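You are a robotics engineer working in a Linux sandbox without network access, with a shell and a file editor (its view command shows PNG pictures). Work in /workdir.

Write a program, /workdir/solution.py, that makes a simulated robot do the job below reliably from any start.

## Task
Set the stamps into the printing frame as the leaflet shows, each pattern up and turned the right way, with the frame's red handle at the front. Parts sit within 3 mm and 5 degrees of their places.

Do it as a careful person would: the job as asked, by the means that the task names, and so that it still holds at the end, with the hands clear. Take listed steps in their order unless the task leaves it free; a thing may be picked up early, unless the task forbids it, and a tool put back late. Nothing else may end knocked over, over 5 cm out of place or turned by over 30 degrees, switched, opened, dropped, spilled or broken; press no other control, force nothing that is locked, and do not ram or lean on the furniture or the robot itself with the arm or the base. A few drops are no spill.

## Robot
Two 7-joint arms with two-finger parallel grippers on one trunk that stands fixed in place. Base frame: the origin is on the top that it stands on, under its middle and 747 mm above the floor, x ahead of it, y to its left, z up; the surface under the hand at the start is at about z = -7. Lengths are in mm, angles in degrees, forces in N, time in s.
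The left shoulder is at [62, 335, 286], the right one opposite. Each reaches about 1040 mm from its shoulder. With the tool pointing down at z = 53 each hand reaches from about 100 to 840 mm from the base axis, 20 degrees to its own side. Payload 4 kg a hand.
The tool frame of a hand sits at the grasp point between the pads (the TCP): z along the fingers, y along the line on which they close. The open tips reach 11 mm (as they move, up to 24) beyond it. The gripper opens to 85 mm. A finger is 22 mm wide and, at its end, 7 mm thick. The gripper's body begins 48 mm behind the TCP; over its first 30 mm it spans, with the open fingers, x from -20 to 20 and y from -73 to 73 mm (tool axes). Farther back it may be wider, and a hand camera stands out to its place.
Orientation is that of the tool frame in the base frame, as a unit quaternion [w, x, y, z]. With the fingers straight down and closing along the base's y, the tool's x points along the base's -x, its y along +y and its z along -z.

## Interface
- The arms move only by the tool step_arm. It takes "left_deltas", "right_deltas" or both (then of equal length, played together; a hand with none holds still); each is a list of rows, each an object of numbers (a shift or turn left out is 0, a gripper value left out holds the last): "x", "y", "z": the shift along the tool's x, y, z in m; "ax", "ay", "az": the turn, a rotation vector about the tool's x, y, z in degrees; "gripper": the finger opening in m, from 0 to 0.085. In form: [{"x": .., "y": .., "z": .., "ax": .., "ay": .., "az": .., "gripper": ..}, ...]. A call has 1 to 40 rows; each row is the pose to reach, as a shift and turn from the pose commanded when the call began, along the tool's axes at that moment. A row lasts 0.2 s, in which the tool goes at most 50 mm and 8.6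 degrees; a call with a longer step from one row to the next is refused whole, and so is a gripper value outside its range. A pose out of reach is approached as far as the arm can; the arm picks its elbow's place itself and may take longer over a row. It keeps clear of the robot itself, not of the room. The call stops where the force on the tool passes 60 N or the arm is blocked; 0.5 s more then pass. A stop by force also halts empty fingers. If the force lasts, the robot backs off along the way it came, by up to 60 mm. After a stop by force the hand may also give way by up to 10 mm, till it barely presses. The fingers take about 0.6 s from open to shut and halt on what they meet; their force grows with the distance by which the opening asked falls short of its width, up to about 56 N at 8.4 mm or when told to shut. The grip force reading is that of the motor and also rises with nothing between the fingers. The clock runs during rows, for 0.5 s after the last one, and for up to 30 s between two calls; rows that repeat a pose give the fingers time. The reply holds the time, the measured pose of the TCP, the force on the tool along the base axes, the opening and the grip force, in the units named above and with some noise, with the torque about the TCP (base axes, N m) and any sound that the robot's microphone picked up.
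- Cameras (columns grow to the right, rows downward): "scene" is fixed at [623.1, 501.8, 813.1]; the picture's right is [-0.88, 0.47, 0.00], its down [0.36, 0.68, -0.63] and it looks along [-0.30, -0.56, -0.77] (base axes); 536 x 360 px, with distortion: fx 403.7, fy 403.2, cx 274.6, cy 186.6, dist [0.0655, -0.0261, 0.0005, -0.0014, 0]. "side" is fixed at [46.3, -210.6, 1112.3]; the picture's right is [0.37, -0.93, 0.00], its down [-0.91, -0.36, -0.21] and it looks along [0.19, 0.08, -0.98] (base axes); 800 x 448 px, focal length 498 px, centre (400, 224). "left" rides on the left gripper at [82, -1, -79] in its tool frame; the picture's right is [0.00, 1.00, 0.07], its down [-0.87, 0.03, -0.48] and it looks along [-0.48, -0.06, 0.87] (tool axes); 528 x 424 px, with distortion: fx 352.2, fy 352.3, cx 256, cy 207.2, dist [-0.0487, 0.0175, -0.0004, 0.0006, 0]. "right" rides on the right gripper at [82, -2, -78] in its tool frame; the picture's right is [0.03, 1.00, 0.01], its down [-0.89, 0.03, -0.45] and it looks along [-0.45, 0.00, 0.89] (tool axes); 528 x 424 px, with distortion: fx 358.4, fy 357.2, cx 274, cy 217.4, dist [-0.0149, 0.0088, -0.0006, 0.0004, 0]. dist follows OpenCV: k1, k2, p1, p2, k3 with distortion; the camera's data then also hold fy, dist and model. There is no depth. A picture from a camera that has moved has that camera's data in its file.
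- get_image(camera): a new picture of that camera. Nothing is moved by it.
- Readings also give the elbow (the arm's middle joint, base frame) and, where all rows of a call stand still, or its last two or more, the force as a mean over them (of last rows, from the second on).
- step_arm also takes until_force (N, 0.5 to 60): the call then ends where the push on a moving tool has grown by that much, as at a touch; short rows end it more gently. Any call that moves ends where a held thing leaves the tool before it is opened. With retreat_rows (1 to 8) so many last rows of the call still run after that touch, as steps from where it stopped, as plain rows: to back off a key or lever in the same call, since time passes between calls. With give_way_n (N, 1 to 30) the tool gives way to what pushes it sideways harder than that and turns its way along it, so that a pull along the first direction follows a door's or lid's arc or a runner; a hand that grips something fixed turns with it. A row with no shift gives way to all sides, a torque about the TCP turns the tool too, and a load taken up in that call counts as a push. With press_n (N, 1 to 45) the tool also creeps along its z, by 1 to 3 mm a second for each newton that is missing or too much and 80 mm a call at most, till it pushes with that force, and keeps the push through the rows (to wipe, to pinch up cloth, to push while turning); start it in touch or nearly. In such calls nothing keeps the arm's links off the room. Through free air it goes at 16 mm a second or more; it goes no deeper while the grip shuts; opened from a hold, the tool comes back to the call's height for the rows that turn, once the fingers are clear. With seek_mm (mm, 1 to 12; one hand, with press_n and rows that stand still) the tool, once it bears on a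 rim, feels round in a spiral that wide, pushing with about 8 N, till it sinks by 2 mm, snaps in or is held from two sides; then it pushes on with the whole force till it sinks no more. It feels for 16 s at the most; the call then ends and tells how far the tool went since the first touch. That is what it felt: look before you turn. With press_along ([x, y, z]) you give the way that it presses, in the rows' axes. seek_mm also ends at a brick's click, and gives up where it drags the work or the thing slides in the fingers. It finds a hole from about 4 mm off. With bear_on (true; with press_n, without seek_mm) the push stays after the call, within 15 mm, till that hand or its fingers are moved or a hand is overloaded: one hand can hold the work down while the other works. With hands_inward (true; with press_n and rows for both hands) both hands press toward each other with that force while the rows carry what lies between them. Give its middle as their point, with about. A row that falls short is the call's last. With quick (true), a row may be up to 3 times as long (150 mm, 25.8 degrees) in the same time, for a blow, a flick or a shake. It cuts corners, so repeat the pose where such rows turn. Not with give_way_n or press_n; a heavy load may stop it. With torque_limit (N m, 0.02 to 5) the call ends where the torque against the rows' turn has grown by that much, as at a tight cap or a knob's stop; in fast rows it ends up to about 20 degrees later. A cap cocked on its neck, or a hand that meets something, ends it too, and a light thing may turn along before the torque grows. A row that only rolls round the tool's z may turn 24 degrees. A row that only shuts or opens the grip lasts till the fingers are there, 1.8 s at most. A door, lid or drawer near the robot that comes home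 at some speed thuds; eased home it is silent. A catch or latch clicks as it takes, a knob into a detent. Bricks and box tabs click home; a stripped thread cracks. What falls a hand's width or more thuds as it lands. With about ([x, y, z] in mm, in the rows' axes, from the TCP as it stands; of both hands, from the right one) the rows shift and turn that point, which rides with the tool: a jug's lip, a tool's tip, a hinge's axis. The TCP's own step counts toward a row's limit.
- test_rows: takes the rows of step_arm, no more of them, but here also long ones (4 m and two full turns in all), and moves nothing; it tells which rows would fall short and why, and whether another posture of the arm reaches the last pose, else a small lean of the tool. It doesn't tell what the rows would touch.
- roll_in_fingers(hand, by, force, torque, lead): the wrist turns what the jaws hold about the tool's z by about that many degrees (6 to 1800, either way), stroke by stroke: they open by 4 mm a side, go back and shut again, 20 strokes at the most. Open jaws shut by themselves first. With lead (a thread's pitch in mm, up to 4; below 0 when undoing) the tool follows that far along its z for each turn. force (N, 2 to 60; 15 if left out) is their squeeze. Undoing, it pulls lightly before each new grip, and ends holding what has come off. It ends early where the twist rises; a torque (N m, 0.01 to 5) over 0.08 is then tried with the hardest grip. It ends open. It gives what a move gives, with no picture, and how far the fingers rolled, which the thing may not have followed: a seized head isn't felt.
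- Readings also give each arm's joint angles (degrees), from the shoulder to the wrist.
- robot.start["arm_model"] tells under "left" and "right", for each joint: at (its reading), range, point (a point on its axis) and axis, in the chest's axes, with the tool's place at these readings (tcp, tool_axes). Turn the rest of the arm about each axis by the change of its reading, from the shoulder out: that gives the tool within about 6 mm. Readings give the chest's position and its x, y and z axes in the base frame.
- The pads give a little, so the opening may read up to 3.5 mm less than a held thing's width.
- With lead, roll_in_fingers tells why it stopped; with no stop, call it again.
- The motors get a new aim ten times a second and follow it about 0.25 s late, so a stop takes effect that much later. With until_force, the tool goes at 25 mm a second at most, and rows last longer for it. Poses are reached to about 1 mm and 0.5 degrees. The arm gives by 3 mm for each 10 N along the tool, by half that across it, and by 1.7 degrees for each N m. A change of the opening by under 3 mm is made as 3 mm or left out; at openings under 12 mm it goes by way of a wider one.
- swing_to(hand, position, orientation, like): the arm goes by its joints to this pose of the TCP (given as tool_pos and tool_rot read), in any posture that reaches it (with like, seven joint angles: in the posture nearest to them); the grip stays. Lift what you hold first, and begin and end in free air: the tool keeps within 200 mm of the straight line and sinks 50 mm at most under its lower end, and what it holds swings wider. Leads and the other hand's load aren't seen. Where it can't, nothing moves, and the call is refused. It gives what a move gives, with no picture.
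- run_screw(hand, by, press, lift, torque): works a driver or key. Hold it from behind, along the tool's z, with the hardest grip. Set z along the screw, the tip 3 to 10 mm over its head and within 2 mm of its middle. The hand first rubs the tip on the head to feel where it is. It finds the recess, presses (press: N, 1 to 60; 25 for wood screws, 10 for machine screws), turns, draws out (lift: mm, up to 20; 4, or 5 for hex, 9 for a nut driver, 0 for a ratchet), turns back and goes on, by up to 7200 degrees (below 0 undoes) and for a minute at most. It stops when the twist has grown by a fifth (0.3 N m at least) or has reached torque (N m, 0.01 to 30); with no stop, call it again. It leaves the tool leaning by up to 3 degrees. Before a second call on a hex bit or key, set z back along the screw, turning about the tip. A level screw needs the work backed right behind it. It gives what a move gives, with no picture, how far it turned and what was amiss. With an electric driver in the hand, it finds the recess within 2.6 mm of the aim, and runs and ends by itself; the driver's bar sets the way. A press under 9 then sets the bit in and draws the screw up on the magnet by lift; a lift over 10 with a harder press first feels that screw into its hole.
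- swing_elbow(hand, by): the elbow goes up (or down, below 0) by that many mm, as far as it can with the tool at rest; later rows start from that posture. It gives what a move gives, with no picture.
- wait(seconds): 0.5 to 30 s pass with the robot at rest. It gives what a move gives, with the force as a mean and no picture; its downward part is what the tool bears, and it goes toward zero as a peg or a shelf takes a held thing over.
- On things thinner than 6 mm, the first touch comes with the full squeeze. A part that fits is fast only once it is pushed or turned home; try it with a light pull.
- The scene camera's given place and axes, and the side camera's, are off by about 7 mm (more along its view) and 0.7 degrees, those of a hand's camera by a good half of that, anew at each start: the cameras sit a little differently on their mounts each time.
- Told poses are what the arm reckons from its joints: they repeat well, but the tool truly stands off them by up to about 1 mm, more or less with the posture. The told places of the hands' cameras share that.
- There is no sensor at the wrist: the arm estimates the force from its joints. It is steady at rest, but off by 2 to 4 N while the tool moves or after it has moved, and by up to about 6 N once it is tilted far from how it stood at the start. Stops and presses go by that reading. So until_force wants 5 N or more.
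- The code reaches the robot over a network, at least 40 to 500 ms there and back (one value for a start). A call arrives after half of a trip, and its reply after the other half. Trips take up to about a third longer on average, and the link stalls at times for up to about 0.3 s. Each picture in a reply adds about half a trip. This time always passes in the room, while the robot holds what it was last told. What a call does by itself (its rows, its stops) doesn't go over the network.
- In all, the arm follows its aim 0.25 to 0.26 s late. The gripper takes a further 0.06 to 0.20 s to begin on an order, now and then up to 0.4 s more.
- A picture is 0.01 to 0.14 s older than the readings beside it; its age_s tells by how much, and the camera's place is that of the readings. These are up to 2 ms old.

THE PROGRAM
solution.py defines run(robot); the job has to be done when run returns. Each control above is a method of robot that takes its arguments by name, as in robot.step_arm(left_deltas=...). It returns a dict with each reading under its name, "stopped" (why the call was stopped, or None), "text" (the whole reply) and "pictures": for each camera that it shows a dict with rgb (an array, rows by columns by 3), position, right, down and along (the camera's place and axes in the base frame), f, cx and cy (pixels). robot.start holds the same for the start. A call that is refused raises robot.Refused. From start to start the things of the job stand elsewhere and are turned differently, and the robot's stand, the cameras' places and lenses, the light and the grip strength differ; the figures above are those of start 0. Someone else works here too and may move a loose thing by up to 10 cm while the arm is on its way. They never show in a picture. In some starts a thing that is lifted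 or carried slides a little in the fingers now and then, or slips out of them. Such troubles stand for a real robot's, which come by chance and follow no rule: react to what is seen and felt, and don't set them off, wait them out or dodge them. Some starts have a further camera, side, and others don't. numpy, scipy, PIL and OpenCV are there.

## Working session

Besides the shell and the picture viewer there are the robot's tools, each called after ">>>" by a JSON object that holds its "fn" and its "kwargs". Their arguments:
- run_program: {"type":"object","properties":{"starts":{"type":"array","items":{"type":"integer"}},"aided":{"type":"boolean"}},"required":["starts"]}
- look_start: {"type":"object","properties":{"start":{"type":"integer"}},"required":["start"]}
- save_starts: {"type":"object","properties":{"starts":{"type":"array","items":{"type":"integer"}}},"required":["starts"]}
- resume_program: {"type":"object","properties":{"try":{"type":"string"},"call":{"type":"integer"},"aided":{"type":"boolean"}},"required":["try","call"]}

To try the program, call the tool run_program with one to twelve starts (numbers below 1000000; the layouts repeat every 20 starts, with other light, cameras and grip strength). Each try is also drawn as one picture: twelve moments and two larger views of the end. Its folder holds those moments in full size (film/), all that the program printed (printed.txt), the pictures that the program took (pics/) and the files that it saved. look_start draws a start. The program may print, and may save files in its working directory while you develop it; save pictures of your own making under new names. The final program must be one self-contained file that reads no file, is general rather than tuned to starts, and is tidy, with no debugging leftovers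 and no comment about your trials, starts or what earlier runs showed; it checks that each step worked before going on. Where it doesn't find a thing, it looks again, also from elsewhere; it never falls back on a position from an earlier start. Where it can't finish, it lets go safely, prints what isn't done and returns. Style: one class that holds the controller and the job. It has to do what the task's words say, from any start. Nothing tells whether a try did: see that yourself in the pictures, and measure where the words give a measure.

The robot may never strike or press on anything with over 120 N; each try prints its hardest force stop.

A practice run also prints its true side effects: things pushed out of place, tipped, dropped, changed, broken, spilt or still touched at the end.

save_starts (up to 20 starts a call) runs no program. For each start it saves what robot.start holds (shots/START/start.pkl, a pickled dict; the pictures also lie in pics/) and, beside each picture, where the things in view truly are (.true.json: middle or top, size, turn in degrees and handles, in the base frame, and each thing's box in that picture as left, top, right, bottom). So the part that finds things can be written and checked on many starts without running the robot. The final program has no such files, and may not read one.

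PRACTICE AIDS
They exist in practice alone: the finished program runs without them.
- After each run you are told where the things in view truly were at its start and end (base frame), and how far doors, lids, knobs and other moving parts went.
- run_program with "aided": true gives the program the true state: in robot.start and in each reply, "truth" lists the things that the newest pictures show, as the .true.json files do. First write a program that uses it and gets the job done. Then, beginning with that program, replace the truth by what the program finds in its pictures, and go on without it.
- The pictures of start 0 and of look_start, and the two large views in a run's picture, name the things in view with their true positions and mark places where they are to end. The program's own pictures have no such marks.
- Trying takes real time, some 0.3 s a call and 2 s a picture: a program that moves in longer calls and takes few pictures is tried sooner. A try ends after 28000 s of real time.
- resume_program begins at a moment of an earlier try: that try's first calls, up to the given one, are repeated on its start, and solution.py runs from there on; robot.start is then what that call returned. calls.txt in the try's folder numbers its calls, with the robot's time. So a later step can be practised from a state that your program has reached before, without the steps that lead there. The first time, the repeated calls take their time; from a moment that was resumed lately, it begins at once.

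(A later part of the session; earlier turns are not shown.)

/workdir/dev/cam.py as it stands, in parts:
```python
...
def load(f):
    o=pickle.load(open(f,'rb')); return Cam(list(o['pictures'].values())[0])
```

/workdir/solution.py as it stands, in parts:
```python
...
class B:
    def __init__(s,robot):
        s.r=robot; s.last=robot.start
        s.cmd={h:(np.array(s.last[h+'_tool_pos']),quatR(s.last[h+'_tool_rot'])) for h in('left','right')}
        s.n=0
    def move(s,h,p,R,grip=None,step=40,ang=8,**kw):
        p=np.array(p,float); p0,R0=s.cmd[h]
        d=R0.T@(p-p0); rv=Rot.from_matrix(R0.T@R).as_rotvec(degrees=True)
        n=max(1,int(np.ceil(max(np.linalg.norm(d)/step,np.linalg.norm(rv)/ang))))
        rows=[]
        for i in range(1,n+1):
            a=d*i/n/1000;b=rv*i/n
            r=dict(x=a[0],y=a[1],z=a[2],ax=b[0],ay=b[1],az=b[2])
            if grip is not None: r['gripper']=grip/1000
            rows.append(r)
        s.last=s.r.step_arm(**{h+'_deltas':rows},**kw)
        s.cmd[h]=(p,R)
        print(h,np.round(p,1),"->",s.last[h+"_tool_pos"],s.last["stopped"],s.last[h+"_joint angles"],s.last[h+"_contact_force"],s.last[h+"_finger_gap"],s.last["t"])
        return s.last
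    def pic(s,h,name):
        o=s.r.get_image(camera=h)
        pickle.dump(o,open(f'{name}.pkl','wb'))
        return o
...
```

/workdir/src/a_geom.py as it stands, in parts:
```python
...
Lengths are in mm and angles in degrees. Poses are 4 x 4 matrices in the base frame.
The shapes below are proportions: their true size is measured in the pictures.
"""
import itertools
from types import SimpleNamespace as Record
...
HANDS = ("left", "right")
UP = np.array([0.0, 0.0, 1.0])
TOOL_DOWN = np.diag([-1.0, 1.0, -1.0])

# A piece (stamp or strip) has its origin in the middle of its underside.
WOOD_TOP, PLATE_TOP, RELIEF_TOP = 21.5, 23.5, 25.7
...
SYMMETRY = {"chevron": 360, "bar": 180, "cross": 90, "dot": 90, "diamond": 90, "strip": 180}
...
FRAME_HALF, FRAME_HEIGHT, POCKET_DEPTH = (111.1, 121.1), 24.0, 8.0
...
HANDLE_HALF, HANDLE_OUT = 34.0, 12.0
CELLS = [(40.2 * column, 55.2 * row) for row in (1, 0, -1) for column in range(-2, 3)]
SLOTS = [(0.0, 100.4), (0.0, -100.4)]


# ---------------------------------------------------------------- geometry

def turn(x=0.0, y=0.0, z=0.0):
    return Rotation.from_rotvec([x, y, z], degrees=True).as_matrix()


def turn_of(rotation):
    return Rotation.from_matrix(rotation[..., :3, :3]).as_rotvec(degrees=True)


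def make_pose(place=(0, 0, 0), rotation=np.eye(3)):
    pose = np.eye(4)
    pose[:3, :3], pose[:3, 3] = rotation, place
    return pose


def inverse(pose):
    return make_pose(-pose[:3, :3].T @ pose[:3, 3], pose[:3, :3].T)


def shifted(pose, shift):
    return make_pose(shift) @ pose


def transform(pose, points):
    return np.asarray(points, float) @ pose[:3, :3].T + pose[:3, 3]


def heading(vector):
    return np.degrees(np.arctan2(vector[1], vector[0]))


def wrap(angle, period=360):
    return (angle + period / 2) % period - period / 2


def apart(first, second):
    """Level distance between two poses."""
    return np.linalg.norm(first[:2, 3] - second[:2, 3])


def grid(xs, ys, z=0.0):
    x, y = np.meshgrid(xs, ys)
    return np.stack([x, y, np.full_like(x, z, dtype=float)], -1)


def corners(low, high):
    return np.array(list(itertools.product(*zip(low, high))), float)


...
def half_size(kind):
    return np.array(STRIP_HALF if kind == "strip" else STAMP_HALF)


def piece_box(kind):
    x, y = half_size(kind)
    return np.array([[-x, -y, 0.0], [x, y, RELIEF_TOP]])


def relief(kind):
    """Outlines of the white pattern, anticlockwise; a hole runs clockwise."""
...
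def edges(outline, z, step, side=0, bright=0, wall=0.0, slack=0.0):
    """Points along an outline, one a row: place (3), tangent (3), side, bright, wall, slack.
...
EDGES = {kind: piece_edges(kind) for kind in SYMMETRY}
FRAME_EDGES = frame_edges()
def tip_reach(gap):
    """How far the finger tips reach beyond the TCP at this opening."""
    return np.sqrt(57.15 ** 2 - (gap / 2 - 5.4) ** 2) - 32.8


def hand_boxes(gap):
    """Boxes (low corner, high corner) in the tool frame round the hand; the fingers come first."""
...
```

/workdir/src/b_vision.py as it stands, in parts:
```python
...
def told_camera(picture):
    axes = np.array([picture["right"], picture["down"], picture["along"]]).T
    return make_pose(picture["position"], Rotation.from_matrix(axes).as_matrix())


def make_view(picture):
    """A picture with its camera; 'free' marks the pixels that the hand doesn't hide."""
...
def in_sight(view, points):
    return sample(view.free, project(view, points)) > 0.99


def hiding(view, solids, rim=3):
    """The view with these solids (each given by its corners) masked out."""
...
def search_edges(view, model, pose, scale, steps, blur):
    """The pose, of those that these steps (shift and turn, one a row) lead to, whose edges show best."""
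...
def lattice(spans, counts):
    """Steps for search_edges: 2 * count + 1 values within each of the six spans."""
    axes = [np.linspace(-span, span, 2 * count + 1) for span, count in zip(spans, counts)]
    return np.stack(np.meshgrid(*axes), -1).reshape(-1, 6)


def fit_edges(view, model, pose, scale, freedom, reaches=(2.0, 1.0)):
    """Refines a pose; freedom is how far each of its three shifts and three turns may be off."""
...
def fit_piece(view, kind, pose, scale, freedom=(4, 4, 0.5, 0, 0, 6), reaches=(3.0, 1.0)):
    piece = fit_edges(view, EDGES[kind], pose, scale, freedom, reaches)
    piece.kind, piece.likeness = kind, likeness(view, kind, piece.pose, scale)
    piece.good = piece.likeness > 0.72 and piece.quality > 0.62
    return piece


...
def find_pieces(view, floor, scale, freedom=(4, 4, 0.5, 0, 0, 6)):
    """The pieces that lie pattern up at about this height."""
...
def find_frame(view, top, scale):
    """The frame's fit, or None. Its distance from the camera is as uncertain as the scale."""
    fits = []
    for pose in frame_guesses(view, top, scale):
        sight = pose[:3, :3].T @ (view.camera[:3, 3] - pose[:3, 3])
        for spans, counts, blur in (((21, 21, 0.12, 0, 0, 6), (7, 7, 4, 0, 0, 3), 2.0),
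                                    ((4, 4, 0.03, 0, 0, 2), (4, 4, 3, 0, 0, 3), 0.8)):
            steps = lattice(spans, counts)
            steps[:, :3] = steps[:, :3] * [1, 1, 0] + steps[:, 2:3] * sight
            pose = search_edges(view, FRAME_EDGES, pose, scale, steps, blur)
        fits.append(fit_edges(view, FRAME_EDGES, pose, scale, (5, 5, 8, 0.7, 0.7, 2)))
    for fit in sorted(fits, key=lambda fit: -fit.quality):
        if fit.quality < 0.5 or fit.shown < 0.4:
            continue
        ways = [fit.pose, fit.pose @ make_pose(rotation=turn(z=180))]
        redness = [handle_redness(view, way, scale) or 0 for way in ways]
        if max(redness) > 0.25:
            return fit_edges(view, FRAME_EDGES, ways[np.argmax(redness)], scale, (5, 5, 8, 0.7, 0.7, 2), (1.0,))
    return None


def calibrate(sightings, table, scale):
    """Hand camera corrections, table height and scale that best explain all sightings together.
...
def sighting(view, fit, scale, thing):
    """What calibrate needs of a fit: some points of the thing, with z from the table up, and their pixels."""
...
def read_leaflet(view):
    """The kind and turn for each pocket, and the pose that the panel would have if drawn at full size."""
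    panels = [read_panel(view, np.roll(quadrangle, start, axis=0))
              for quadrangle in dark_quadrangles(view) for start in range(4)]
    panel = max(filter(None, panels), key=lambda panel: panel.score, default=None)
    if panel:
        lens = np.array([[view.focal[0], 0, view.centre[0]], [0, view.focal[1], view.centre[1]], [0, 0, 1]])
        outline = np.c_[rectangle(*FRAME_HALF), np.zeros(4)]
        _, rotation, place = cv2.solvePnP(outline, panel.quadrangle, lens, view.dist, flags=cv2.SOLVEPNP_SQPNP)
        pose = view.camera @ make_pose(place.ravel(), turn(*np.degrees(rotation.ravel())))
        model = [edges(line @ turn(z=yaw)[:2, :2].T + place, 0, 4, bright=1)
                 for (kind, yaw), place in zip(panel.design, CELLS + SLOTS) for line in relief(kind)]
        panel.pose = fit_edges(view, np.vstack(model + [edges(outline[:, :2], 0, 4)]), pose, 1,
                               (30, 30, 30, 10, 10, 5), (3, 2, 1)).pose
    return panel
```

View /workdir/tmp/a.png

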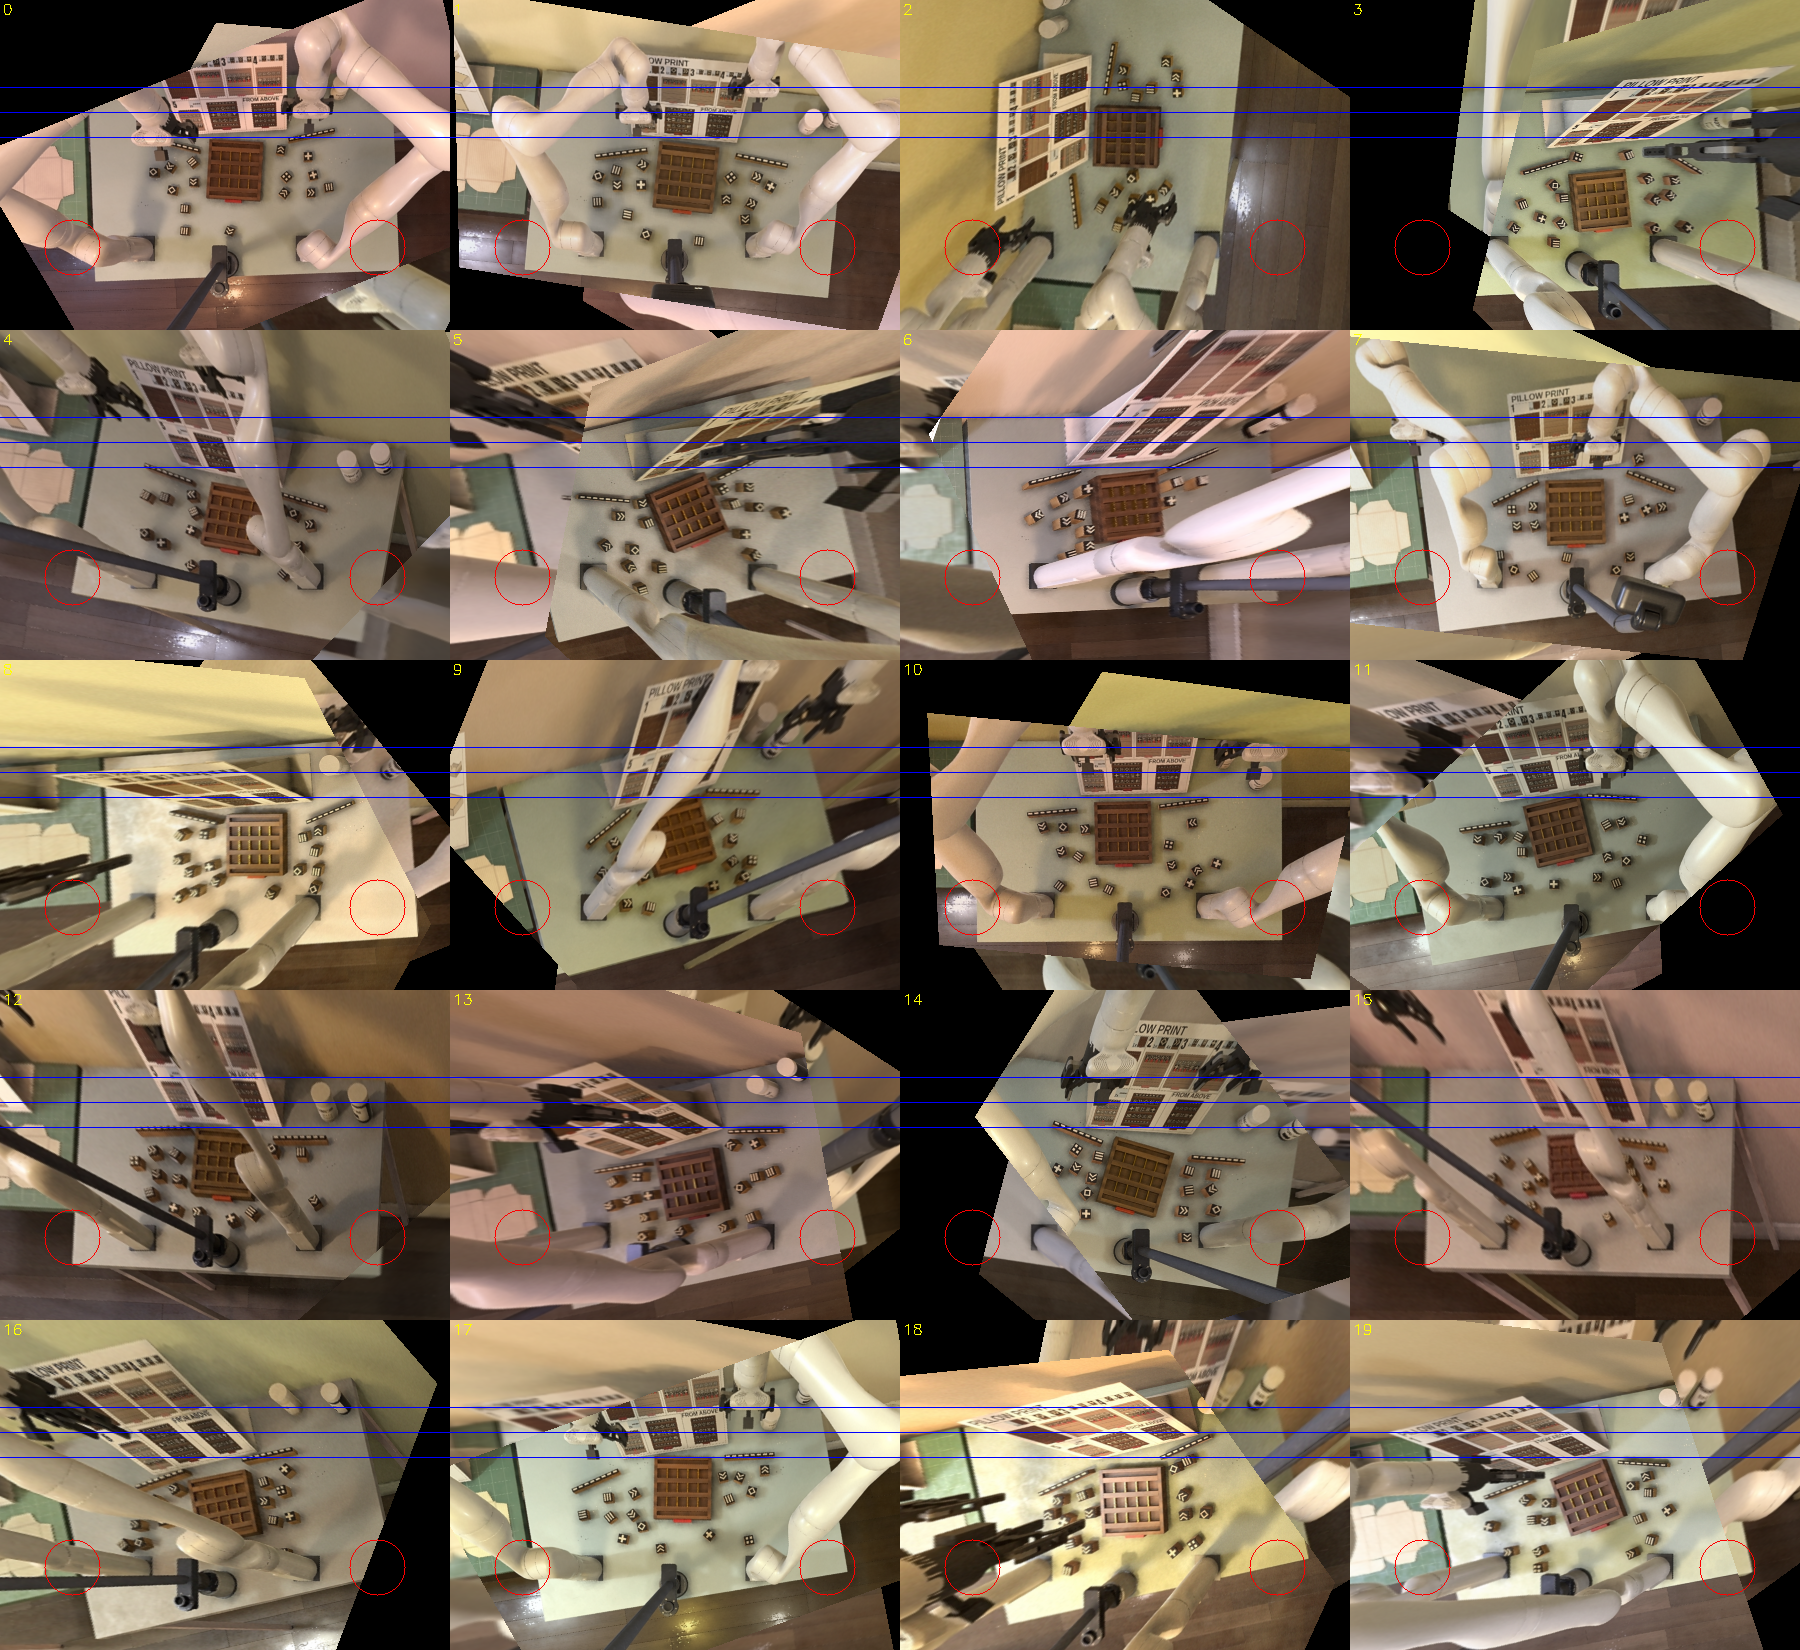

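```bash
cd /workdir && python - <<'EOF'
import re
p='src/a_geom.py'; s=open(p).read()
s=s.replace('TOOL_DOWN = np.diag([-1.0, 1.0, -1.0])\n','''TOOL_DOWN = np.diag([1.0, -1.0, -1.0])
WIDE_OPEN, HAND_LENGTH, WRIST_REACH, ROLL_LIMIT = 85.0, 310.0, (248.0, 728.0), 165.0
''')
s=s.replace('''SLOTS = [(0.0, 100.4), (0.0, -100.4)]
''','''SLOTS = [(0.0, 100.4), (0.0, -100.4)]
POCKETS = CELLS + SLOTS
STEPS = [range(0, 5), range(5, 10), range(10, 15), range(15, 17)]

# The leaflet has its origin under the middle of its lower edge and leans back toward +y, where the wall is.
SHEET_HALF, SHEET_LENGTH, SHEET_SLOPE, WALL_BEHIND = 210.0, 305.0, 60.0, 175.0
PANEL_PLACE = (126.0, 73.0)

# Heights: of the finger tips over a held piece's underside, and of that over the table while it is carried.
TIP_HEIGHT, CARRY_HEIGHT = 10.0, 57.0
''')
open(p,'w').write(s)
p='src/b_vision.py'; s=open(p).read()
s=s.replace("if fit.quality < 0.5 or fit.shown < 0.4:","if fit.quality < 0.68 or fit.shown < 0.4:").replace("CELLS + SLOTS","POCKETS")
s=s.rstrip('\n')+'\n\n\n'
open(p,'w').write(s)
p='src/a_geom.py'; s=open(p).read(); open(p,'w').write(s.rstrip('\n')+'\n\n\n')
EOF
cat > src/c_room.py <<'EOF'
# ---------------------------------------------------------------- room to move

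def tool_poses(values):
    """Tool poses from their place (3), lean (2) and the heading of the camera's side."""
    values = np.atleast_2d(values).astype(float)
    poses = np.tile(np.eye(4), (len(values), 1, 1))
    lean = Rotation.from_rotvec(values[:, 3:] * [1, 1, 0], degrees=True)
    poses[:, :3, :3] = (lean * Rotation.from_rotvec(values[:, 3:] * UP, degrees=True)).as_matrix() @ TOOL_DOWN
    poses[:, :3, 3] = values[:, :3]
    return poses


def tool_values(pose):
    axis = np.cross(-UP, pose[:3, 2])
    lean = axis / (np.linalg.norm(axis) + 1e-9) * np.degrees(np.arctan2(np.linalg.norm(axis), -pose[2, 2]))
    return np.array([*pose[:3, 3], *lean[:2], heading(turn(*lean).T @ pose[:3, 0])])


def path_through(points, step):
    """Tool poses, a row's length apart, along these tool values; the first is left out."""
    values = []
    for start, end in zip(points, points[1:]):
        rows = max(np.linalg.norm((end - start)[:3]) / step, np.linalg.norm((end - start)[3:]) / 7)
        values.append(np.linspace(start, end, int(rows) + 2)[1:])
    return tool_poses(np.vstack(values))


def detours(start, end):
    """Ways from one set of tool values to another, the short ones first."""
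    yield [start, end]
    sides = (0, -60, 60, -140, 140)
    for offset in sorted(itertools.product(sides, sides, (0, 50, 130, 260)), key=np.linalg.norm)[1:]:
        offset = np.array([*offset, 0, 0, 0])
        yield [start, (start + end) / 2 + offset, end]
        yield [start, start + offset, end + offset, end]
        middle = (start + end)[:3] / 2 + offset[:3]
        yield [start, np.r_[middle, start[3:]], np.r_[middle, end[3:]], end]


def skin(low, high, spacing):
    """Points on a box's faces."""
    axes = [np.linspace(a, b, int((b - a) / spacing) + 2) for a, b in zip(low, high)]
    points = np.stack(np.meshgrid(*axes), -1).reshape(-1, 3)
    return points[((points == low) | (points == high)).any(1)]


def hand_skin(gap):
    spacings = itertools.chain((4, 4, 8, 8, 12, 12), itertools.repeat(22))
    return np.vstack([skin(*box, spacing) for box, spacing in zip(hand_boxes(gap), spacings)])


def solid(pose, low, high, rounding=0.0):
    """An obstacle: all that is within rounding of a box."""
    low, high = np.array(low, float), np.array(high, float)
    return Record(into=inverse(pose @ make_pose((low + high) / 2)), half=(high - low) / 2, rounding=rounding,
                  bounds=np.sort(transform(pose, corners(low, high)), axis=0)[[0, -1]])


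def rod(start, end, radius):
    axes = np.linalg.svd([np.subtract(end, start)])[2].T
    half = np.array([np.linalg.norm(np.subtract(end, start)) / 2, 0, 0])
    return solid(make_pose(np.add(start, end) / 2, axes), -half, half, radius)


def clearances(poses, points, solids, horizon=40.0):
    """How near these points, carried through the poses, come to each solid; at most horizon."""
    poses = np.reshape(poses, (-1, 4, 4))
    cloud = points @ poses[:, :3, :3].transpose(0, 2, 1) + poses[:, None, :3, 3]
    low, high = cloud.min(1), cloud.max(1)
    nearest = np.full(len(solids), horizon)
    for number, body in enumerate(solids):
        reach = horizon + body.rounding
        near = cloud[((high > body.bounds[0] - reach) & (low < body.bounds[1] + reach)).all(1)].reshape(-1, 3)
        out = np.abs(transform(body.into, near[near[:, 2] < body.bounds[1, 2] + reach])) - body.half
        if len(out):
            distances = np.linalg.norm(np.maximum(out, 0), axis=1) + np.minimum(out.max(1), 0)
            nearest[number] = min(horizon, distances.min() - body.rounding)
    return nearest


def grip_on(kind, scale, side, lean, along=0.0):
    """The tool's pose on a piece, and the width gripped. The tool leans toward its camera's far side."""
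    facing = turn(z=side)
    width = 2 * scale * np.abs(facing[:2, 1]) @ half_size(kind)
    rotation = facing @ turn(y=-lean) @ TOOL_DOWN
    tips = facing @ [along + 0.1 * lean, 0, TIP_HEIGHT + 10 * np.sin(np.radians(abs(lean)))]
    return make_pose(tips - tip_reach(width) * rotation[:, 2], rotation), width


EOF
cat > src/d_job.py <<'EOF'
# ---------------------------------------------------------------- the job

class Stuck(Exception):
    """The job can't be taken further."""


class Typesetter:
    def __init__(self, robot):
        self.robot, self.readings = robot, robot.start
        self.shoulders = {hand: np.add(robot.start["chest position"], robot.start["arm_model"][hand]["point"][2])
                          for hand in HANDS}
        for hand in HANDS:
            foot, shoulder = robot.start["arm_model"][hand]["point"][:2]
            self.shoulders[hand] = np.add(robot.start["chest position"], [*foot[:2], shoulder[2]])
        self.brackets = {hand: inverse(self.tool(hand)) @ told_camera(robot.start["pictures"][hand]) for hand in HANDS}
        self.mounts = {hand: np.eye(4) for hand in HANDS}
        self.hands, self.parked = HANDS, set()
        self.table, self.scale = 0.0, 1.0
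        self.frame = self.leaflet = self.design = self.held = None
        self.loose, self.seated, self.refused = [], set(), []

    # ------------------------------------------------------------ readings and plain moves

    def tool(self, hand):
        w, x, y, z = self.readings[hand + "_tool_rot"]
        return make_pose(self.readings[hand + "_tool_pos"], Rotation.from_quat([x, y, z, w]).as_matrix())

    def gap(self, hand):
        return float(np.clip(self.readings[hand + "_finger_gap"], 0, WIDE_OPEN))

    def rows(self, hand, poses, gap):
        grip = {} if gap is None else {"gripper": gap / 1000}
        steps = inverse(self.tool(hand)) @ np.array(poses)
        values = np.hstack([steps[:, :3, 3] / 1000, turn_of(steps)]).tolist()
        return {hand + "_deltas": [dict(zip(("x", "y", "z", "ax", "ay", "az"), row), **grip) for row in values]}

    def play(self, hand, poses, gap=None, **options):
        """Runs the tool through these poses; False if it was stopped."""
        self.readings = self.robot.step_arm(**self.rows(hand, poses, gap), **options)
        return not self.readings["stopped"]

    def in_reach(self, hand, poses, gap=None):
        poses = poses[::-1][::len(poses) // 40 + 1][::-1]
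        return "fall short" not in self.robot.test_rows(**self.rows(hand, poses, gap))["text"]

    def is_at(self, hand, goal, distance, angle):
        miss = inverse(self.tool(hand)) @ goal
        return np.linalg.norm(miss[:3, 3]) < distance and np.linalg.norm(turn_of(miss)) < angle

    def straight(self, hand, goal, step=20.0, gap=None, **options):
        start, end = tool_values(self.tool(hand)), tool_values(goal)
        end[5] = start[5] + wrap(end[5] - start[5])
        return self.play(hand, path_through([start, end], step), gap, **options)

    def settle(self, hand, goal, distance, angle):
        """Takes up what the joints' friction leaves undone; the height matters less."""
        for _ in range(6):
            tool = self.tool(hand)
            if apart(tool, goal) < distance and self.is_at(hand, goal, 1.0, angle):
                return
            self.straight(hand, goal)

    def set_gap(self, hand, gap):
        self.play(hand, [self.tool(hand)] * 2, gap)

    # ------------------------------------------------------------ finding a way

    def wrist(self, hand, poses):
        """The wrist's distance and heading from the shoulder."""
        reach = poses[..., :3, 3] - HAND_LENGTH * poses[..., :3, 2] - self.shoulders[hand]
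        return np.linalg.norm(reach, axis=-1), heading(reach.T)

    def roll(self, hand, pose):
        """The wrist's roll, which is 0 with the camera on the far side."""
        return wrap(tool_values(pose)[5] - self.wrist(hand, pose)[1])

    def strain(self, hand, pose):
        """A cost that grows toward the arm's limits and is infinite beyond them."""
        distance = self.wrist(hand, pose)[0]
        if not WRIST_REACH[0] < distance < WRIST_REACH[1]:
            return np.inf
        roll = abs(self.roll(hand, pose))
        if roll > ROLL_LIMIT:
            return np.inf
        return 0.5 * max(0, roll - 125) + 0.3 * max(0, WRIST_REACH[0] + 45 - distance, distance + 35 - WRIST_REACH[1])

    def room(self):
        """The leaflet and the wall; till the leaflet is read, it is taken to stand right behind the frame."""
        if self.frame is None:
            return []
        pose, half = self.leaflet, SHEET_HALF
        if pose is None:
            pose, half = self.frame @ make_pose(np.array([0, FRAME_HALF[1] - 20, -FRAME_HEIGHT]) * self.scale), 400
        return [solid(pose @ make_pose(rotation=turn(x=SHEET_SLOPE)), (-half, 0, -300), (half, SHEET_LENGTH, 0), 6),
                solid(pose, (-2000, WALL_BEHIND, 0), (2000, 2000, 2000))]

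    def piece_solid(self, kind, pose):
        return solid(pose, *piece_box(kind) * self.scale)

    def obstacles(self, hand, without=None):
        other = HANDS[hand == "left"]
        joints = [self.shoulders[other], self.readings[other + "_elbow"],
                  *transform(self.tool(other), [[0, 0, -HAND_LENGTH], [0, 0, -40], [60, 0, -110]])]
        solids = self.room() + [rod(start, end, 70) for start, end in zip(joints[1:], joints[2:])]
        solids += [rod(*joints[:2], 50), rod((0, 0, 0), (0, 0, 75), 54), rod((0, 0, 75), (-40, 0, 700), 24)]
        for shoulder in self.shoulders.values():
            foot = shoulder * [1, 1, 0]
            solids += [rod(foot, shoulder, 48), solid(make_pose(foot), (-50, -50, -20), (50, 50, 10))]
        if self.frame is not None:
            (x, y), z = np.multiply(FRAME_HALF, self.scale), FRAME_HEIGHT * self.scale
            half, out = HANDLE_HALF * self.scale, HANDLE_OUT * self.scale
            solids += [solid(self.frame, (-x, -y, -z), (x, y, 0)), solid(self.frame, (-half, -y - out, -z), (half, 0, 0)),
                       solid(self.frame, (-2000, -2000, -500), (2000, 2000, -z))]
        solids += [self.piece_solid(self.design[pocket][0], self.seat_of(pocket)) for pocket in self.seated]
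        return solids + [self.piece_solid(piece.kind, piece.pose) for piece in self.loose if piece is not without]

    def load_skin(self):
        if self.held is None:
            return np.empty((0, 3))
        return transform(inverse(self.held.grip), skin(*piece_box(self.held.kind) * self.scale, 10))

    def routes(self, hand, goal, gap):
        """Paths to the goal that keep the hand and its load clear and don't wind the wrist past its stop."""
        tool = self.tool(hand)
        start, end = tool_values(tool), tool_values(goal)
        roll = self.readings[hand + "_joint angles"][6] * (1 if hand == "right" else -1)
        start[5] = self.wrist(hand, tool)[1] + roll + wrap(self.roll(hand, tool) - roll)
        end[5] = self.wrist(hand, goal)[1] + self.roll(hand, goal)
        points, solids = np.vstack([hand_skin(gap or self.gap(hand)), self.load_skin()]), self.obstacles(hand)
        wanted = clearances([tool, goal], points, solids, 9.0) - 1
        nearest = min(WRIST_REACH[0], self.wrist(hand, tool)[0] - 1)
        for way in detours(start, end):
            path = path_through(way, 25 if self.held else 40)
            distances = self.wrist(hand, path)[0]
            if (nearest < distances.min() and distances.max() < WRIST_REACH[1] + 5
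                    and (clearances(path_through(way, 20), points, solids, 9.0) > wanted).all()):
                yield path

    def travel(self, hand, goal, gap=None, onward=()):
        """Moves to the goal, provided that the onward poses are in reach from there."""
        if self.frame is not None:
            self.park(HANDS[hand == "left"])
        return self.follow_route(hand, goal, gap, onward)

    def follow_route(self, hand, goal, gap=None, onward=()):
        for path in itertools.islice(self.routes(hand, goal, gap), 0, 13, 4):
            if self.in_reach(hand, [*path, *onward], gap):
                self.parked.discard(hand)
                if all(self.play(hand, part, gap) and self.is_at(hand, part[-1], 8, 1.5)
                       for part in np.array_split(path, (len(path) - 1) // 24 + 1)):
                    return True
                break
        self.refused.append((hand, goal))
        return False

    def was_refused(self, hand, goal):
        return any(hand == other and np.linalg.norm(goal[:3, 3] - pose[:3, 3]) < 8
                   and np.linalg.norm(goal[:3, :3] - pose[:3, :3]) < 0.12 for other, pose in self.refused)

    def has_room(self, hand, pose, gap, margin):
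        return clearances(pose, hand_skin(gap), self.obstacles(hand)).min() > margin

    def park(self, hand):
        """Takes a hand up and as far to its own side as the wall allows."""
        if hand in self.parked:
            return
        roll = np.clip(self.roll(hand, self.tool(hand)), -90, 90)
        for outward, own_roll in itertools.product((85, 60, 30, 0, -15, -30, -45), (roll, -90, 90)):
            azimuth = outward if hand == "left" else -outward
            place = self.shoulders[hand] + turn(z=azimuth) @ [290, 0, 130 if outward > 45 else 260]
            goal = tool_poses([*place, 0, 0, azimuth + own_roll])[0]
            if self.has_room(hand, goal, WIDE_OPEN, 15) and self.follow_route(hand, goal):
                self.parked.add(hand)
                return

    # ------------------------------------------------------------ looking

    def view_of(self, camera, picture):
        view = make_view(picture)
        if camera not in HANDS:
            return view
        view.hand, view.camera = camera, view.told @ self.mounts[camera]
        view.tool = view.told @ inverse(self.brackets[camera])
        return hiding(view, [transform(view.tool, corners(*box)) for box in hand_boxes(self.gap(camera))[:6]], 6)

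    def look(self, camera):
        return self.view_of(camera, self.robot.get_image(camera=camera)["pictures"][camera])

    def look_at(self, point, distance, hands=None, side=None, lean=15):
        """A view with this point in its middle, taken from that side if possible; None if no hand gets there."""
        options = []
        for hand, bearing, own_lean in itertools.product(hands or self.hands, range(0, 360, 20), (-25, -10, 0, 15, 28)):
            pose = make_pose(rotation=turn(z=bearing) @ turn(y=-own_lean) @ TOOL_DOWN)
            pose[:3, 3] = point - transform(pose @ self.brackets[hand], [0, -0.12 * distance, distance])
            wanted = tool_values(self.tool(hand))[5] if side is None else side
            cost = (self.strain(hand, pose) + abs(wrap(bearing - wanted)) * (0.05 if side is None else 0.5)
                    + 0.5 * abs(own_lean - lean) + 10 * (hand in self.parked))
            if np.isfinite(cost):
                options.append((cost, hand, pose))
        for _, hand, pose in sorted(options, key=lambda option: option[0]):
            if self.has_room(hand, pose, WIDE_OPEN, 20) and self.travel(hand, pose, WIDE_OPEN):
                return self.look(hand)
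        return None

    def seat_of(self, pocket):
        place = np.array([*POCKETS[pocket], -POCKET_DEPTH]) * self.scale
        return self.frame @ make_pose(place, turn(z=self.design[pocket][1]))

    def fit_frame(self, view, height_doubt=0.7):
        """Finds the frame near its last place, by its own edges and by the patterns of what is set in it."""
        seats = [(self.design[pocket][0], self.seat_of(pocket)) for pocket in self.seated]
        covered = hiding(view, [transform(pose, corners(*piece_box(kind)) * self.scale) for kind, pose in seats], 2)
        points = transform(self.frame, FRAME_EDGES[:, :3] * self.scale)
        parts = [FRAME_EDGES[in_sight(covered, points) | ~in_sight(view, points)]]
        for pocket in self.seated:
            kind, yaw = self.design[pocket]
            parts += [edges(line @ turn(z=yaw)[:2, :2].T + POCKETS[pocket], RELIEF_TOP - POCKET_DEPTH, 12,
                            side=-1, bright=1, slack=0.7) for line in relief(kind)]
        model, freedom = np.vstack(parts), (4, 4, height_doubt, 0.3, 0.3, 1.5)
        fit = fit_edges(view, model, self.frame, self.scale, freedom)
        if fit.quality < 0.8:
            steps = lattice((14, 14, height_doubt, 0, 0, 3), (10, 10, 2, 0, 0, 4))
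            fit = fit_edges(view, model, search_edges(view, model, self.frame, self.scale, steps, 0.8), self.scale, freedom)
        return fit if fit.quality > 0.65 and len(fit.points) > 60 else None

    def sight_frame(self, views):
        """Takes the frame's rough place and size from the view that shows it best."""
        fits = [(find_frame(view, self.table + FRAME_HEIGHT, 1.0), view) for view in views]
        fits = [(fit, view) for fit, view in fits if fit and fit.quality > 0.75]
        if fits:
            fit, view = max(fits, key=lambda found: found[0].quality)
            eye = view.camera[:3, 3]
            self.scale = (eye[2] - self.table) / (eye[2] - fit.pose[2, 3] + FRAME_HEIGHT)
            self.frame = make_pose(eye + (fit.pose[:3, 3] - eye) * self.scale, turn(z=heading(fit.pose[:, 0])))
        return bool(fits)

    def locate_frame(self):
        pictures = self.robot.start["pictures"]
        if self.sight_frame([self.view_of(*item) for item in pictures.items()]):
            return
        for (x, y, bearing), hand in itertools.product(((330, 200, 110), (250, 180, 80), (380, 190, 125)), HANDS):
            sign = 1 if hand == "left" else -1
            self.straight(hand, shifted(self.tool(hand), (420 - self.tool(hand)[2, 3]) * UP), 40)
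            self.travel(hand, tool_poses([x, sign * y, 420, 0, 0, sign * bearing])[0])
            if self.sight_frame([self.look(camera) for camera in pictures if camera == hand or camera not in HANDS]):
                return
        raise Stuck("the printing frame wasn't found")

    def measure(self):
        """Views the frame from several sides, which tells the sizes, the table's height and how the cameras sit."""
        views = []
        for hand in self.hands:
            middle = self.frame[:3, 3]
            away = heading(middle - self.shoulders[hand])
            sign = np.sign(self.roll(hand, self.tool(hand)))
            for roll, distance, lean in ((130, 340, 0), (45, 200, 15), (-45, 340, 15), (-130, 200, 0)):
                views.append(self.look_at(middle, distance, [hand], away + sign * roll, lean))
        views = list(filter(None, views))
        self.sight_frame(views[:1])
        for doubt in (8, 2):
            sightings, marks = [], []
            for view in views:
                fit = self.fit_frame(view, doubt) or find_frame(view, self.frame[2, 3], self.scale)
                sightings += [sighting(view, fit, self.scale, "frame")] if fit else []
                for piece in find_pieces(view, self.table, self.scale, (4, 4, doubt, 0, 0, 6)):
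                    if piece.kind != "strip":
                        marks.append(piece.pose)
                        first = next(number for number, mark in enumerate(marks) if apart(mark, piece.pose) < 25)
                        sightings.append(sighting(view, piece, self.scale, first))
            if sum(seen.thing == "frame" for seen in sightings) < 2:
                return False
            found = calibrate(sightings, self.table, self.scale)
            self.table, self.scale, self.mounts = found.table, found.scale, found.mounts
            self.frame = shifted(found.places["frame"], FRAME_HEIGHT * self.scale * UP)
            for view in views:
                view.camera = view.told @ self.mounts[view.hand]
        for view in views:
            self.note_pieces(view)
        return found.error < 0.4

    def study_leaflet(self):
        toward_front = heading(-self.frame[:, 1])
        for (x, y), distance in itertools.product(((130, 190), (210, 200), (50, 200), (130, 250), (280, 230)), (290, 230)):
            view = self.look_at(transform(self.frame, [x, y, 40]), distance, side=toward_front, lean=-15)
            panel = view and read_leaflet(view)
            if panel:
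                eye, facing = view.camera[:3, 3], turn(z=heading(panel.pose[:, 0]))
                offset = facing @ turn(x=SHEET_SLOPE) @ [*PANEL_PLACE, 0]
                ray = panel.pose[:3, 3] - eye
                self.leaflet = make_pose(eye + ray * (self.table + offset[2] - eye[2]) / ray[2] - offset, facing)
                self.design = panel.design
                self.note_pieces(view)
                return
        raise Stuck("the leaflet couldn't be read")

    def note_pieces(self, view):
        """Brings the list of loose pieces up to date with a view."""
        for piece in find_pieces(view, self.table, self.scale):
            if (np.abs(transform(inverse(self.frame), piece.pose[:3, 3])[:2]) < np.multiply(FRAME_HALF, self.scale)).all():
                continue
            piece.range = np.linalg.norm(view.camera[:3, 3] - piece.pose[:3, 3])
            self.loose = [other for other in self.loose if apart(other.pose, piece.pose) > 24 * self.scale] + [piece]

    def missing(self):
        needed = Counter(kind for pocket, (kind, _) in enumerate(self.design) if pocket not in self.seated)
        return needed - Counter(piece.kind for piece in self.loose)

    def search(self):
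        """Looks over the table round the frame till every piece that is still needed is found."""
        spots = [(270, 90), (270, -130), (0, -220), (-270, -130), (-270, 90)]
        for distance, side in ((340, None), (300, 0), (380, 120), (380, -120)):
            for x, y in spots:
                if not self.missing():
                    return
                view = self.look_at(transform(self.frame, [x, y, 0]), distance, side=side, lean=28)
                if view:
                    self.note_pieces(view)

    # ------------------------------------------------------------ planning a transfer

    def above(self, pose, grip):
        """The tool's pose from which it goes straight down to a piece at this pose."""
        return shifted(pose @ grip, max(self.table + CARRY_HEIGHT - pose[2, 3], 35) * UP)

    def seatings(self, hand, grip, pocket):
        """Cost and pose for each way to seat a piece so gripped with the fingers over the rails."""
        seat, period = self.seat_of(pocket), SYMMETRY[self.design[pocket][0]]
        for yaw in range(0, 360, period):
            pose = seat @ make_pose(rotation=turn(z=yaw))
            if abs((pose @ grip)[:3, 1] @ self.frame[:3, 1]) > 0.9:
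                cost = max(self.strain(hand, pose @ grip), self.strain(hand, self.above(pose, grip)))
                if np.isfinite(cost) and not self.was_refused(hand, self.above(pose, grip)):
                    yield cost, pose

    def grasps(self, piece):
        """The ways to take a piece that are within an arm's reach."""
        sides = (0, 180) if piece.kind == "strip" else (0, 90, 180, 270)
        places = (0, -20, 20, -40, 40) if piece.kind == "strip" else (0, -6, 6)
        for side, lean, along in itertools.product(sides, (0, 12, -12, 24, 35, 45), places):
            grip, width = grip_on(piece.kind, self.scale, side, lean, along)
            hover = self.above(piece.pose, grip)
            for hand in self.hands:
                cost = max(self.strain(hand, piece.pose @ grip), self.strain(hand, hover))
                if np.isfinite(cost) and not self.was_refused(hand, hover):
                    cost += max(lean, -2 * lean) + 25 * abs(along) / max(places) + 12 * (hand in self.parked)
                    cost += 0.02 * apart(hover, self.tool(hand)) - 15 * self.is_at(hand, hover, 15, 8)
                    yield Record(piece=piece, hand=hand, grip=grip, width=width, hover=hover, cost=cost,
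                                 pocket=None, goal=None)

    def transfers(self, pieces, pockets):
        for piece in pieces:
            fitting = [pocket for pocket in pockets if self.design[pocket][0] == piece.kind]
            for grasp, pocket in itertools.product(self.grasps(piece) if fitting else (), fitting):
                for cost, goal in self.seatings(grasp.hand, grasp.grip, pocket):
                    yield Record(**{**vars(grasp), "cost": grasp.cost + cost, "pocket": pocket, "goal": goal})

    def cheapest(self, plans):
        """The best of these plans that leaves the hand room, with the opening to come down with; or None."""
        best = None
        for plan in sorted(plans, key=lambda plan: plan.cost):
            if best and best.cost <= plan.cost:
                break
            solids = self.obstacles(plan.hand, without=plan.piece)
            poses = [plan.piece.pose @ plan.grip, plan.hover]
            ends = [] if plan.goal is None else [plan.goal @ plan.grip]
            if ends and clearances(ends, hand_skin(plan.width + 8), solids).min() < 0.3:
                continue
            for spare in (16, 10, 6):
                points = hand_skin(plan.width + spare)
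                if clearances(poses, points, solids).min() > 1 + spare / 8:
                    plan.opening = plan.width + spare
                    plan.cost += 2 * (16 - spare) + 0.5 * (40 - clearances(poses + ends, points, self.room()).min())
                    best = plan if best is None or plan.cost < best.cost else best
                    break
        return best

    def plan(self, pockets):
        """A transfer into one of these pockets; else a grasp that sets the piece, or one in its way, aside."""
        wanted = [piece for piece in self.loose if any(self.design[pocket][0] == piece.kind for pocket in pockets)]
        beside = [piece for piece in self.loose if not getattr(piece, "aside", False) and any(
            piece is not other and clearances(piece.pose, skin(*piece_box(piece.kind) * self.scale, 10),
                                              [self.piece_solid(other.kind, other.pose)])[0] < 25 for other in wanted)]
        return (self.cheapest(self.transfers(wanted, pockets))
                or self.cheapest(grasp for piece in wanted for grasp in self.grasps(piece))
                or self.cheapest(grasp for piece in beside for grasp in self.grasps(piece)))

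    # ------------------------------------------------------------ handling

    def approach(self, pockets):
        """Brings a hand over a piece that a new picture shows there, and returns the plan for it; or None."""
        fresh = []
        for _ in range(12):
            plan = self.plan(pockets)
            if plan is None:
                return None
            if any(plan.piece is piece for piece in fresh) and self.is_at(plan.hand, plan.hover, 15, 8):
                return plan
            fresh = []
            if self.travel(plan.hand, plan.hover, plan.opening, [plan.piece.pose @ plan.grip]):
                known = self.loose = [piece for piece in self.loose if piece is not plan.piece]
                view = self.look(plan.hand)
                again = fit_piece(view, plan.piece.kind, plan.piece.pose, self.scale)
                self.loose = known + [again] * int(again.good)
                self.note_pieces(view)
                fresh = [piece for piece in self.loose if all(piece is not other for other in known)]
        return None

    def pick(self, plan):
        hand, goal = plan.hand, plan.piece.pose @ plan.grip
        over = shifted(goal, (RELIEF_TOP * self.scale - TIP_HEIGHT + 3) * UP)
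        self.straight(hand, over, gap=plan.opening)
        self.settle(hand, over, (plan.opening - plan.width) / 8, 1.0)
        self.straight(hand, goal, 5, until_force=12)
        if self.is_at(hand, goal, 3, 2):
            self.set_gap(hand, max(plan.width - 12, 0))
            if abs(self.gap(hand) - plan.width) < 4:
                self.held = Record(kind=plan.piece.kind, grip=inverse(plan.piece.pose) @ goal, width=plan.width)
            else:
                self.set_gap(hand, plan.opening)
        self.straight(hand, plan.hover)
        return self.still_held(hand)

    def still_held(self, hand):
        if self.held and self.gap(hand) < self.held.width - 5:
            self.held = None
        return self.held is not None

    def check_grip(self, view):
        """Measures how the piece lies in the fingers, between which it can slide and tip."""
        kind, pose = self.held.kind, view.tool @ inverse(self.held.grip)
        across = np.round(np.abs(self.held.grip[:3, 1]))
        freedom = np.r_[np.where(across, 0.7, 3), np.where(across, 4, 0.3)]
        fit = fit_piece(view, kind, pose, self.scale, freedom)
        if fit.quality < 0.8 or not fit.good:
            steps = lattice(np.r_[11 * (1 - across), 21 * across], np.r_[11 * (1 - across), 7 * across].astype(int))
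            pose = search_edges(view, EDGES[kind], pose, self.scale, steps, 0.6)
            fit = max(fit, fit_piece(view, kind, pose, self.scale, freedom), key=lambda fit: fit.quality + fit.likeness)
        if fit.good:
            self.held.grip = inverse(fit.pose) @ view.tool
        return fit.good

    def release(self, hand, pose):
        grip = self.held.grip
        self.set_gap(hand, self.held.width + 8)
        self.held = None
        self.straight(hand, self.above(self.tool(hand) @ inverse(grip), grip))

    def insert(self, hand, pocket):
        """Seats the held piece; False if it is still in the hand or lost."""
        for _ in range(5):
            _, seat = min(self.seatings(hand, self.held.grip, pocket), key=lambda way: way[0], default=(0, None))
            if seat is None or not self.travel(hand, self.above(seat, self.held.grip), None, [seat @ self.held.grip]):
                return False
            if not self.still_held(hand):
                return False
            view = self.look(hand)
            self.check_grip(view)
            fit = self.fit_frame(hiding(view, [transform(view.tool, self.load_skin())]))
            if not fit:
                return False
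            seat, self.frame = fit.pose @ inverse(self.frame) @ seat, fit.pose
            goal = seat @ self.held.grip
            over = shifted(goal, (POCKET_DEPTH * self.scale + 2.5) * UP)
            self.straight(hand, over, 12)
            self.settle(hand, over, 0.25, 0.15 if self.held.kind == "strip" else 0.5)
            self.straight(hand, shifted(goal, -2 * UP), 2, until_force=8)
            if self.tool(hand)[2, 3] < goal[2, 3] + 2.5:
                self.release(hand, seat)
                return True
            self.straight(hand, self.above(seat, self.held.grip))
        return False

    def check_seat(self, view, pocket):
        seat = self.seat_of(pocket)
        fit = fit_piece(view, self.design[pocket][0], seat, self.scale, (3, 3, 3, 4, 4, 3))
        miss = inverse(seat) @ fit.pose
        return fit.good and np.linalg.norm(miss[:3, 3]) < 2.5 and np.linalg.norm(turn_of(miss)) < 4

    def resting_places(self, hand):
        """Free places on the table for the held piece, from which it can be taken to its pocket."""
        kind, grip = self.held.kind, self.held.grip
        pockets = [pocket for pocket, (wanted, _) in enumerate(self.design) if wanted == kind and pocket not in self.seated]
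        solids, body = self.obstacles(hand), skin(*piece_box(kind) * self.scale, 10)
        body = body[body[:, 2] > 0.99 * RELIEF_TOP * self.scale]
        spots = transform(self.frame, grid(np.arange(-330, 331, 30), np.arange(-200, 101, 30)).reshape(-1, 3))
        spots[:, 2] = self.table
        yaw = heading((self.tool(hand) @ inverse(grip))[:, 0])
        for spot in sorted(spots, key=lambda spot: np.linalg.norm(spot - self.tool(hand)[:3, 3])):
            for change in (0, 45, -45, 90, -90, 135, -135, 180):
                pose = make_pose(spot, turn(z=yaw + change))
                if (self.strain(hand, pose @ grip) < 15 and clearances(pose, body, solids).min() > 22
                        and clearances(pose @ grip, hand_skin(self.held.width + 8), solids).min() > 3):
                    onward = self.cheapest(self.transfers([Record(kind=kind, pose=pose)], pockets[:1]))
                    if onward and onward.cost < 50:
                        yield pose

    def set_aside(self, hand):
        for pose in itertools.islice(self.resting_places(hand), 6):
            goal = pose @ self.held.grip
            if self.travel(hand, self.above(pose, self.held.grip), None, [goal]):
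                self.straight(hand, shifted(goal, 30 * UP))
                self.straight(hand, shifted(goal, -2 * UP), 4, until_force=8)
                self.loose.append(Record(kind=self.held.kind, pose=pose))
                self.release(hand, pose)
                return
        raise Stuck("there is no free place to set a piece down")

    def fill(self, pockets):
        """One attempt to get a piece into one of these pockets."""
        plan = self.approach(pockets)
        if plan is None:
            self.refused.clear()
            self.search()
        elif self.pick(plan):
            if plan.pocket is not None and self.insert(plan.hand, plan.pocket):
                self.check_seat(self.look(plan.hand), plan.pocket)
                self.seated.add(plan.pocket)
            elif self.held:
                self.set_aside(plan.hand)

    def work(self):
        self.locate_frame()
        self.hands = [hand for hand in HANDS if transform(inverse(self.frame), self.shoulders[hand])[1] < FRAME_HALF[1]]
        if not (self.measure() or self.measure()):
            raise Stuck("the frame couldn't be measured")
        self.study_leaflet()
        self.search()
        for step in STEPS:
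            for _ in range(2 * len(step)):
                if set(step) - self.seated:
                    self.fill(set(step) - self.seated)

    def run(self):
        try:
            self.work()
        except (Stuck, self.robot.Refused) as reason:
            print("Stopped:", reason)
        for hand in HANDS:
            self.park(hand)


def run(robot):
    Typesetter(robot).run()
EOF
sed -i 's/^import itertools$/import itertools\nfrom collections import Counter/' src/a_geom.py
cat > dev/trace.py <<'EOF'


# ================= development tracing (not part of the final program)
import time as _time, pickle as _pickle, traceback as _tb
np.set_printoptions(precision=2, suppress=True, linewidth=200)
_LOG = []
def log(*a):
    with open('log.txt', 'a') as f: f.write(' '.join(str(x) for x in a) + '\n')
def _p(pose): return '(%.1f %.1f %.1f | %.1f tilt %.1f)' % (*pose[:3, 3], heading(pose[:, 0]), np.degrees(np.arccos(min(1, abs(pose[2, 2])))))
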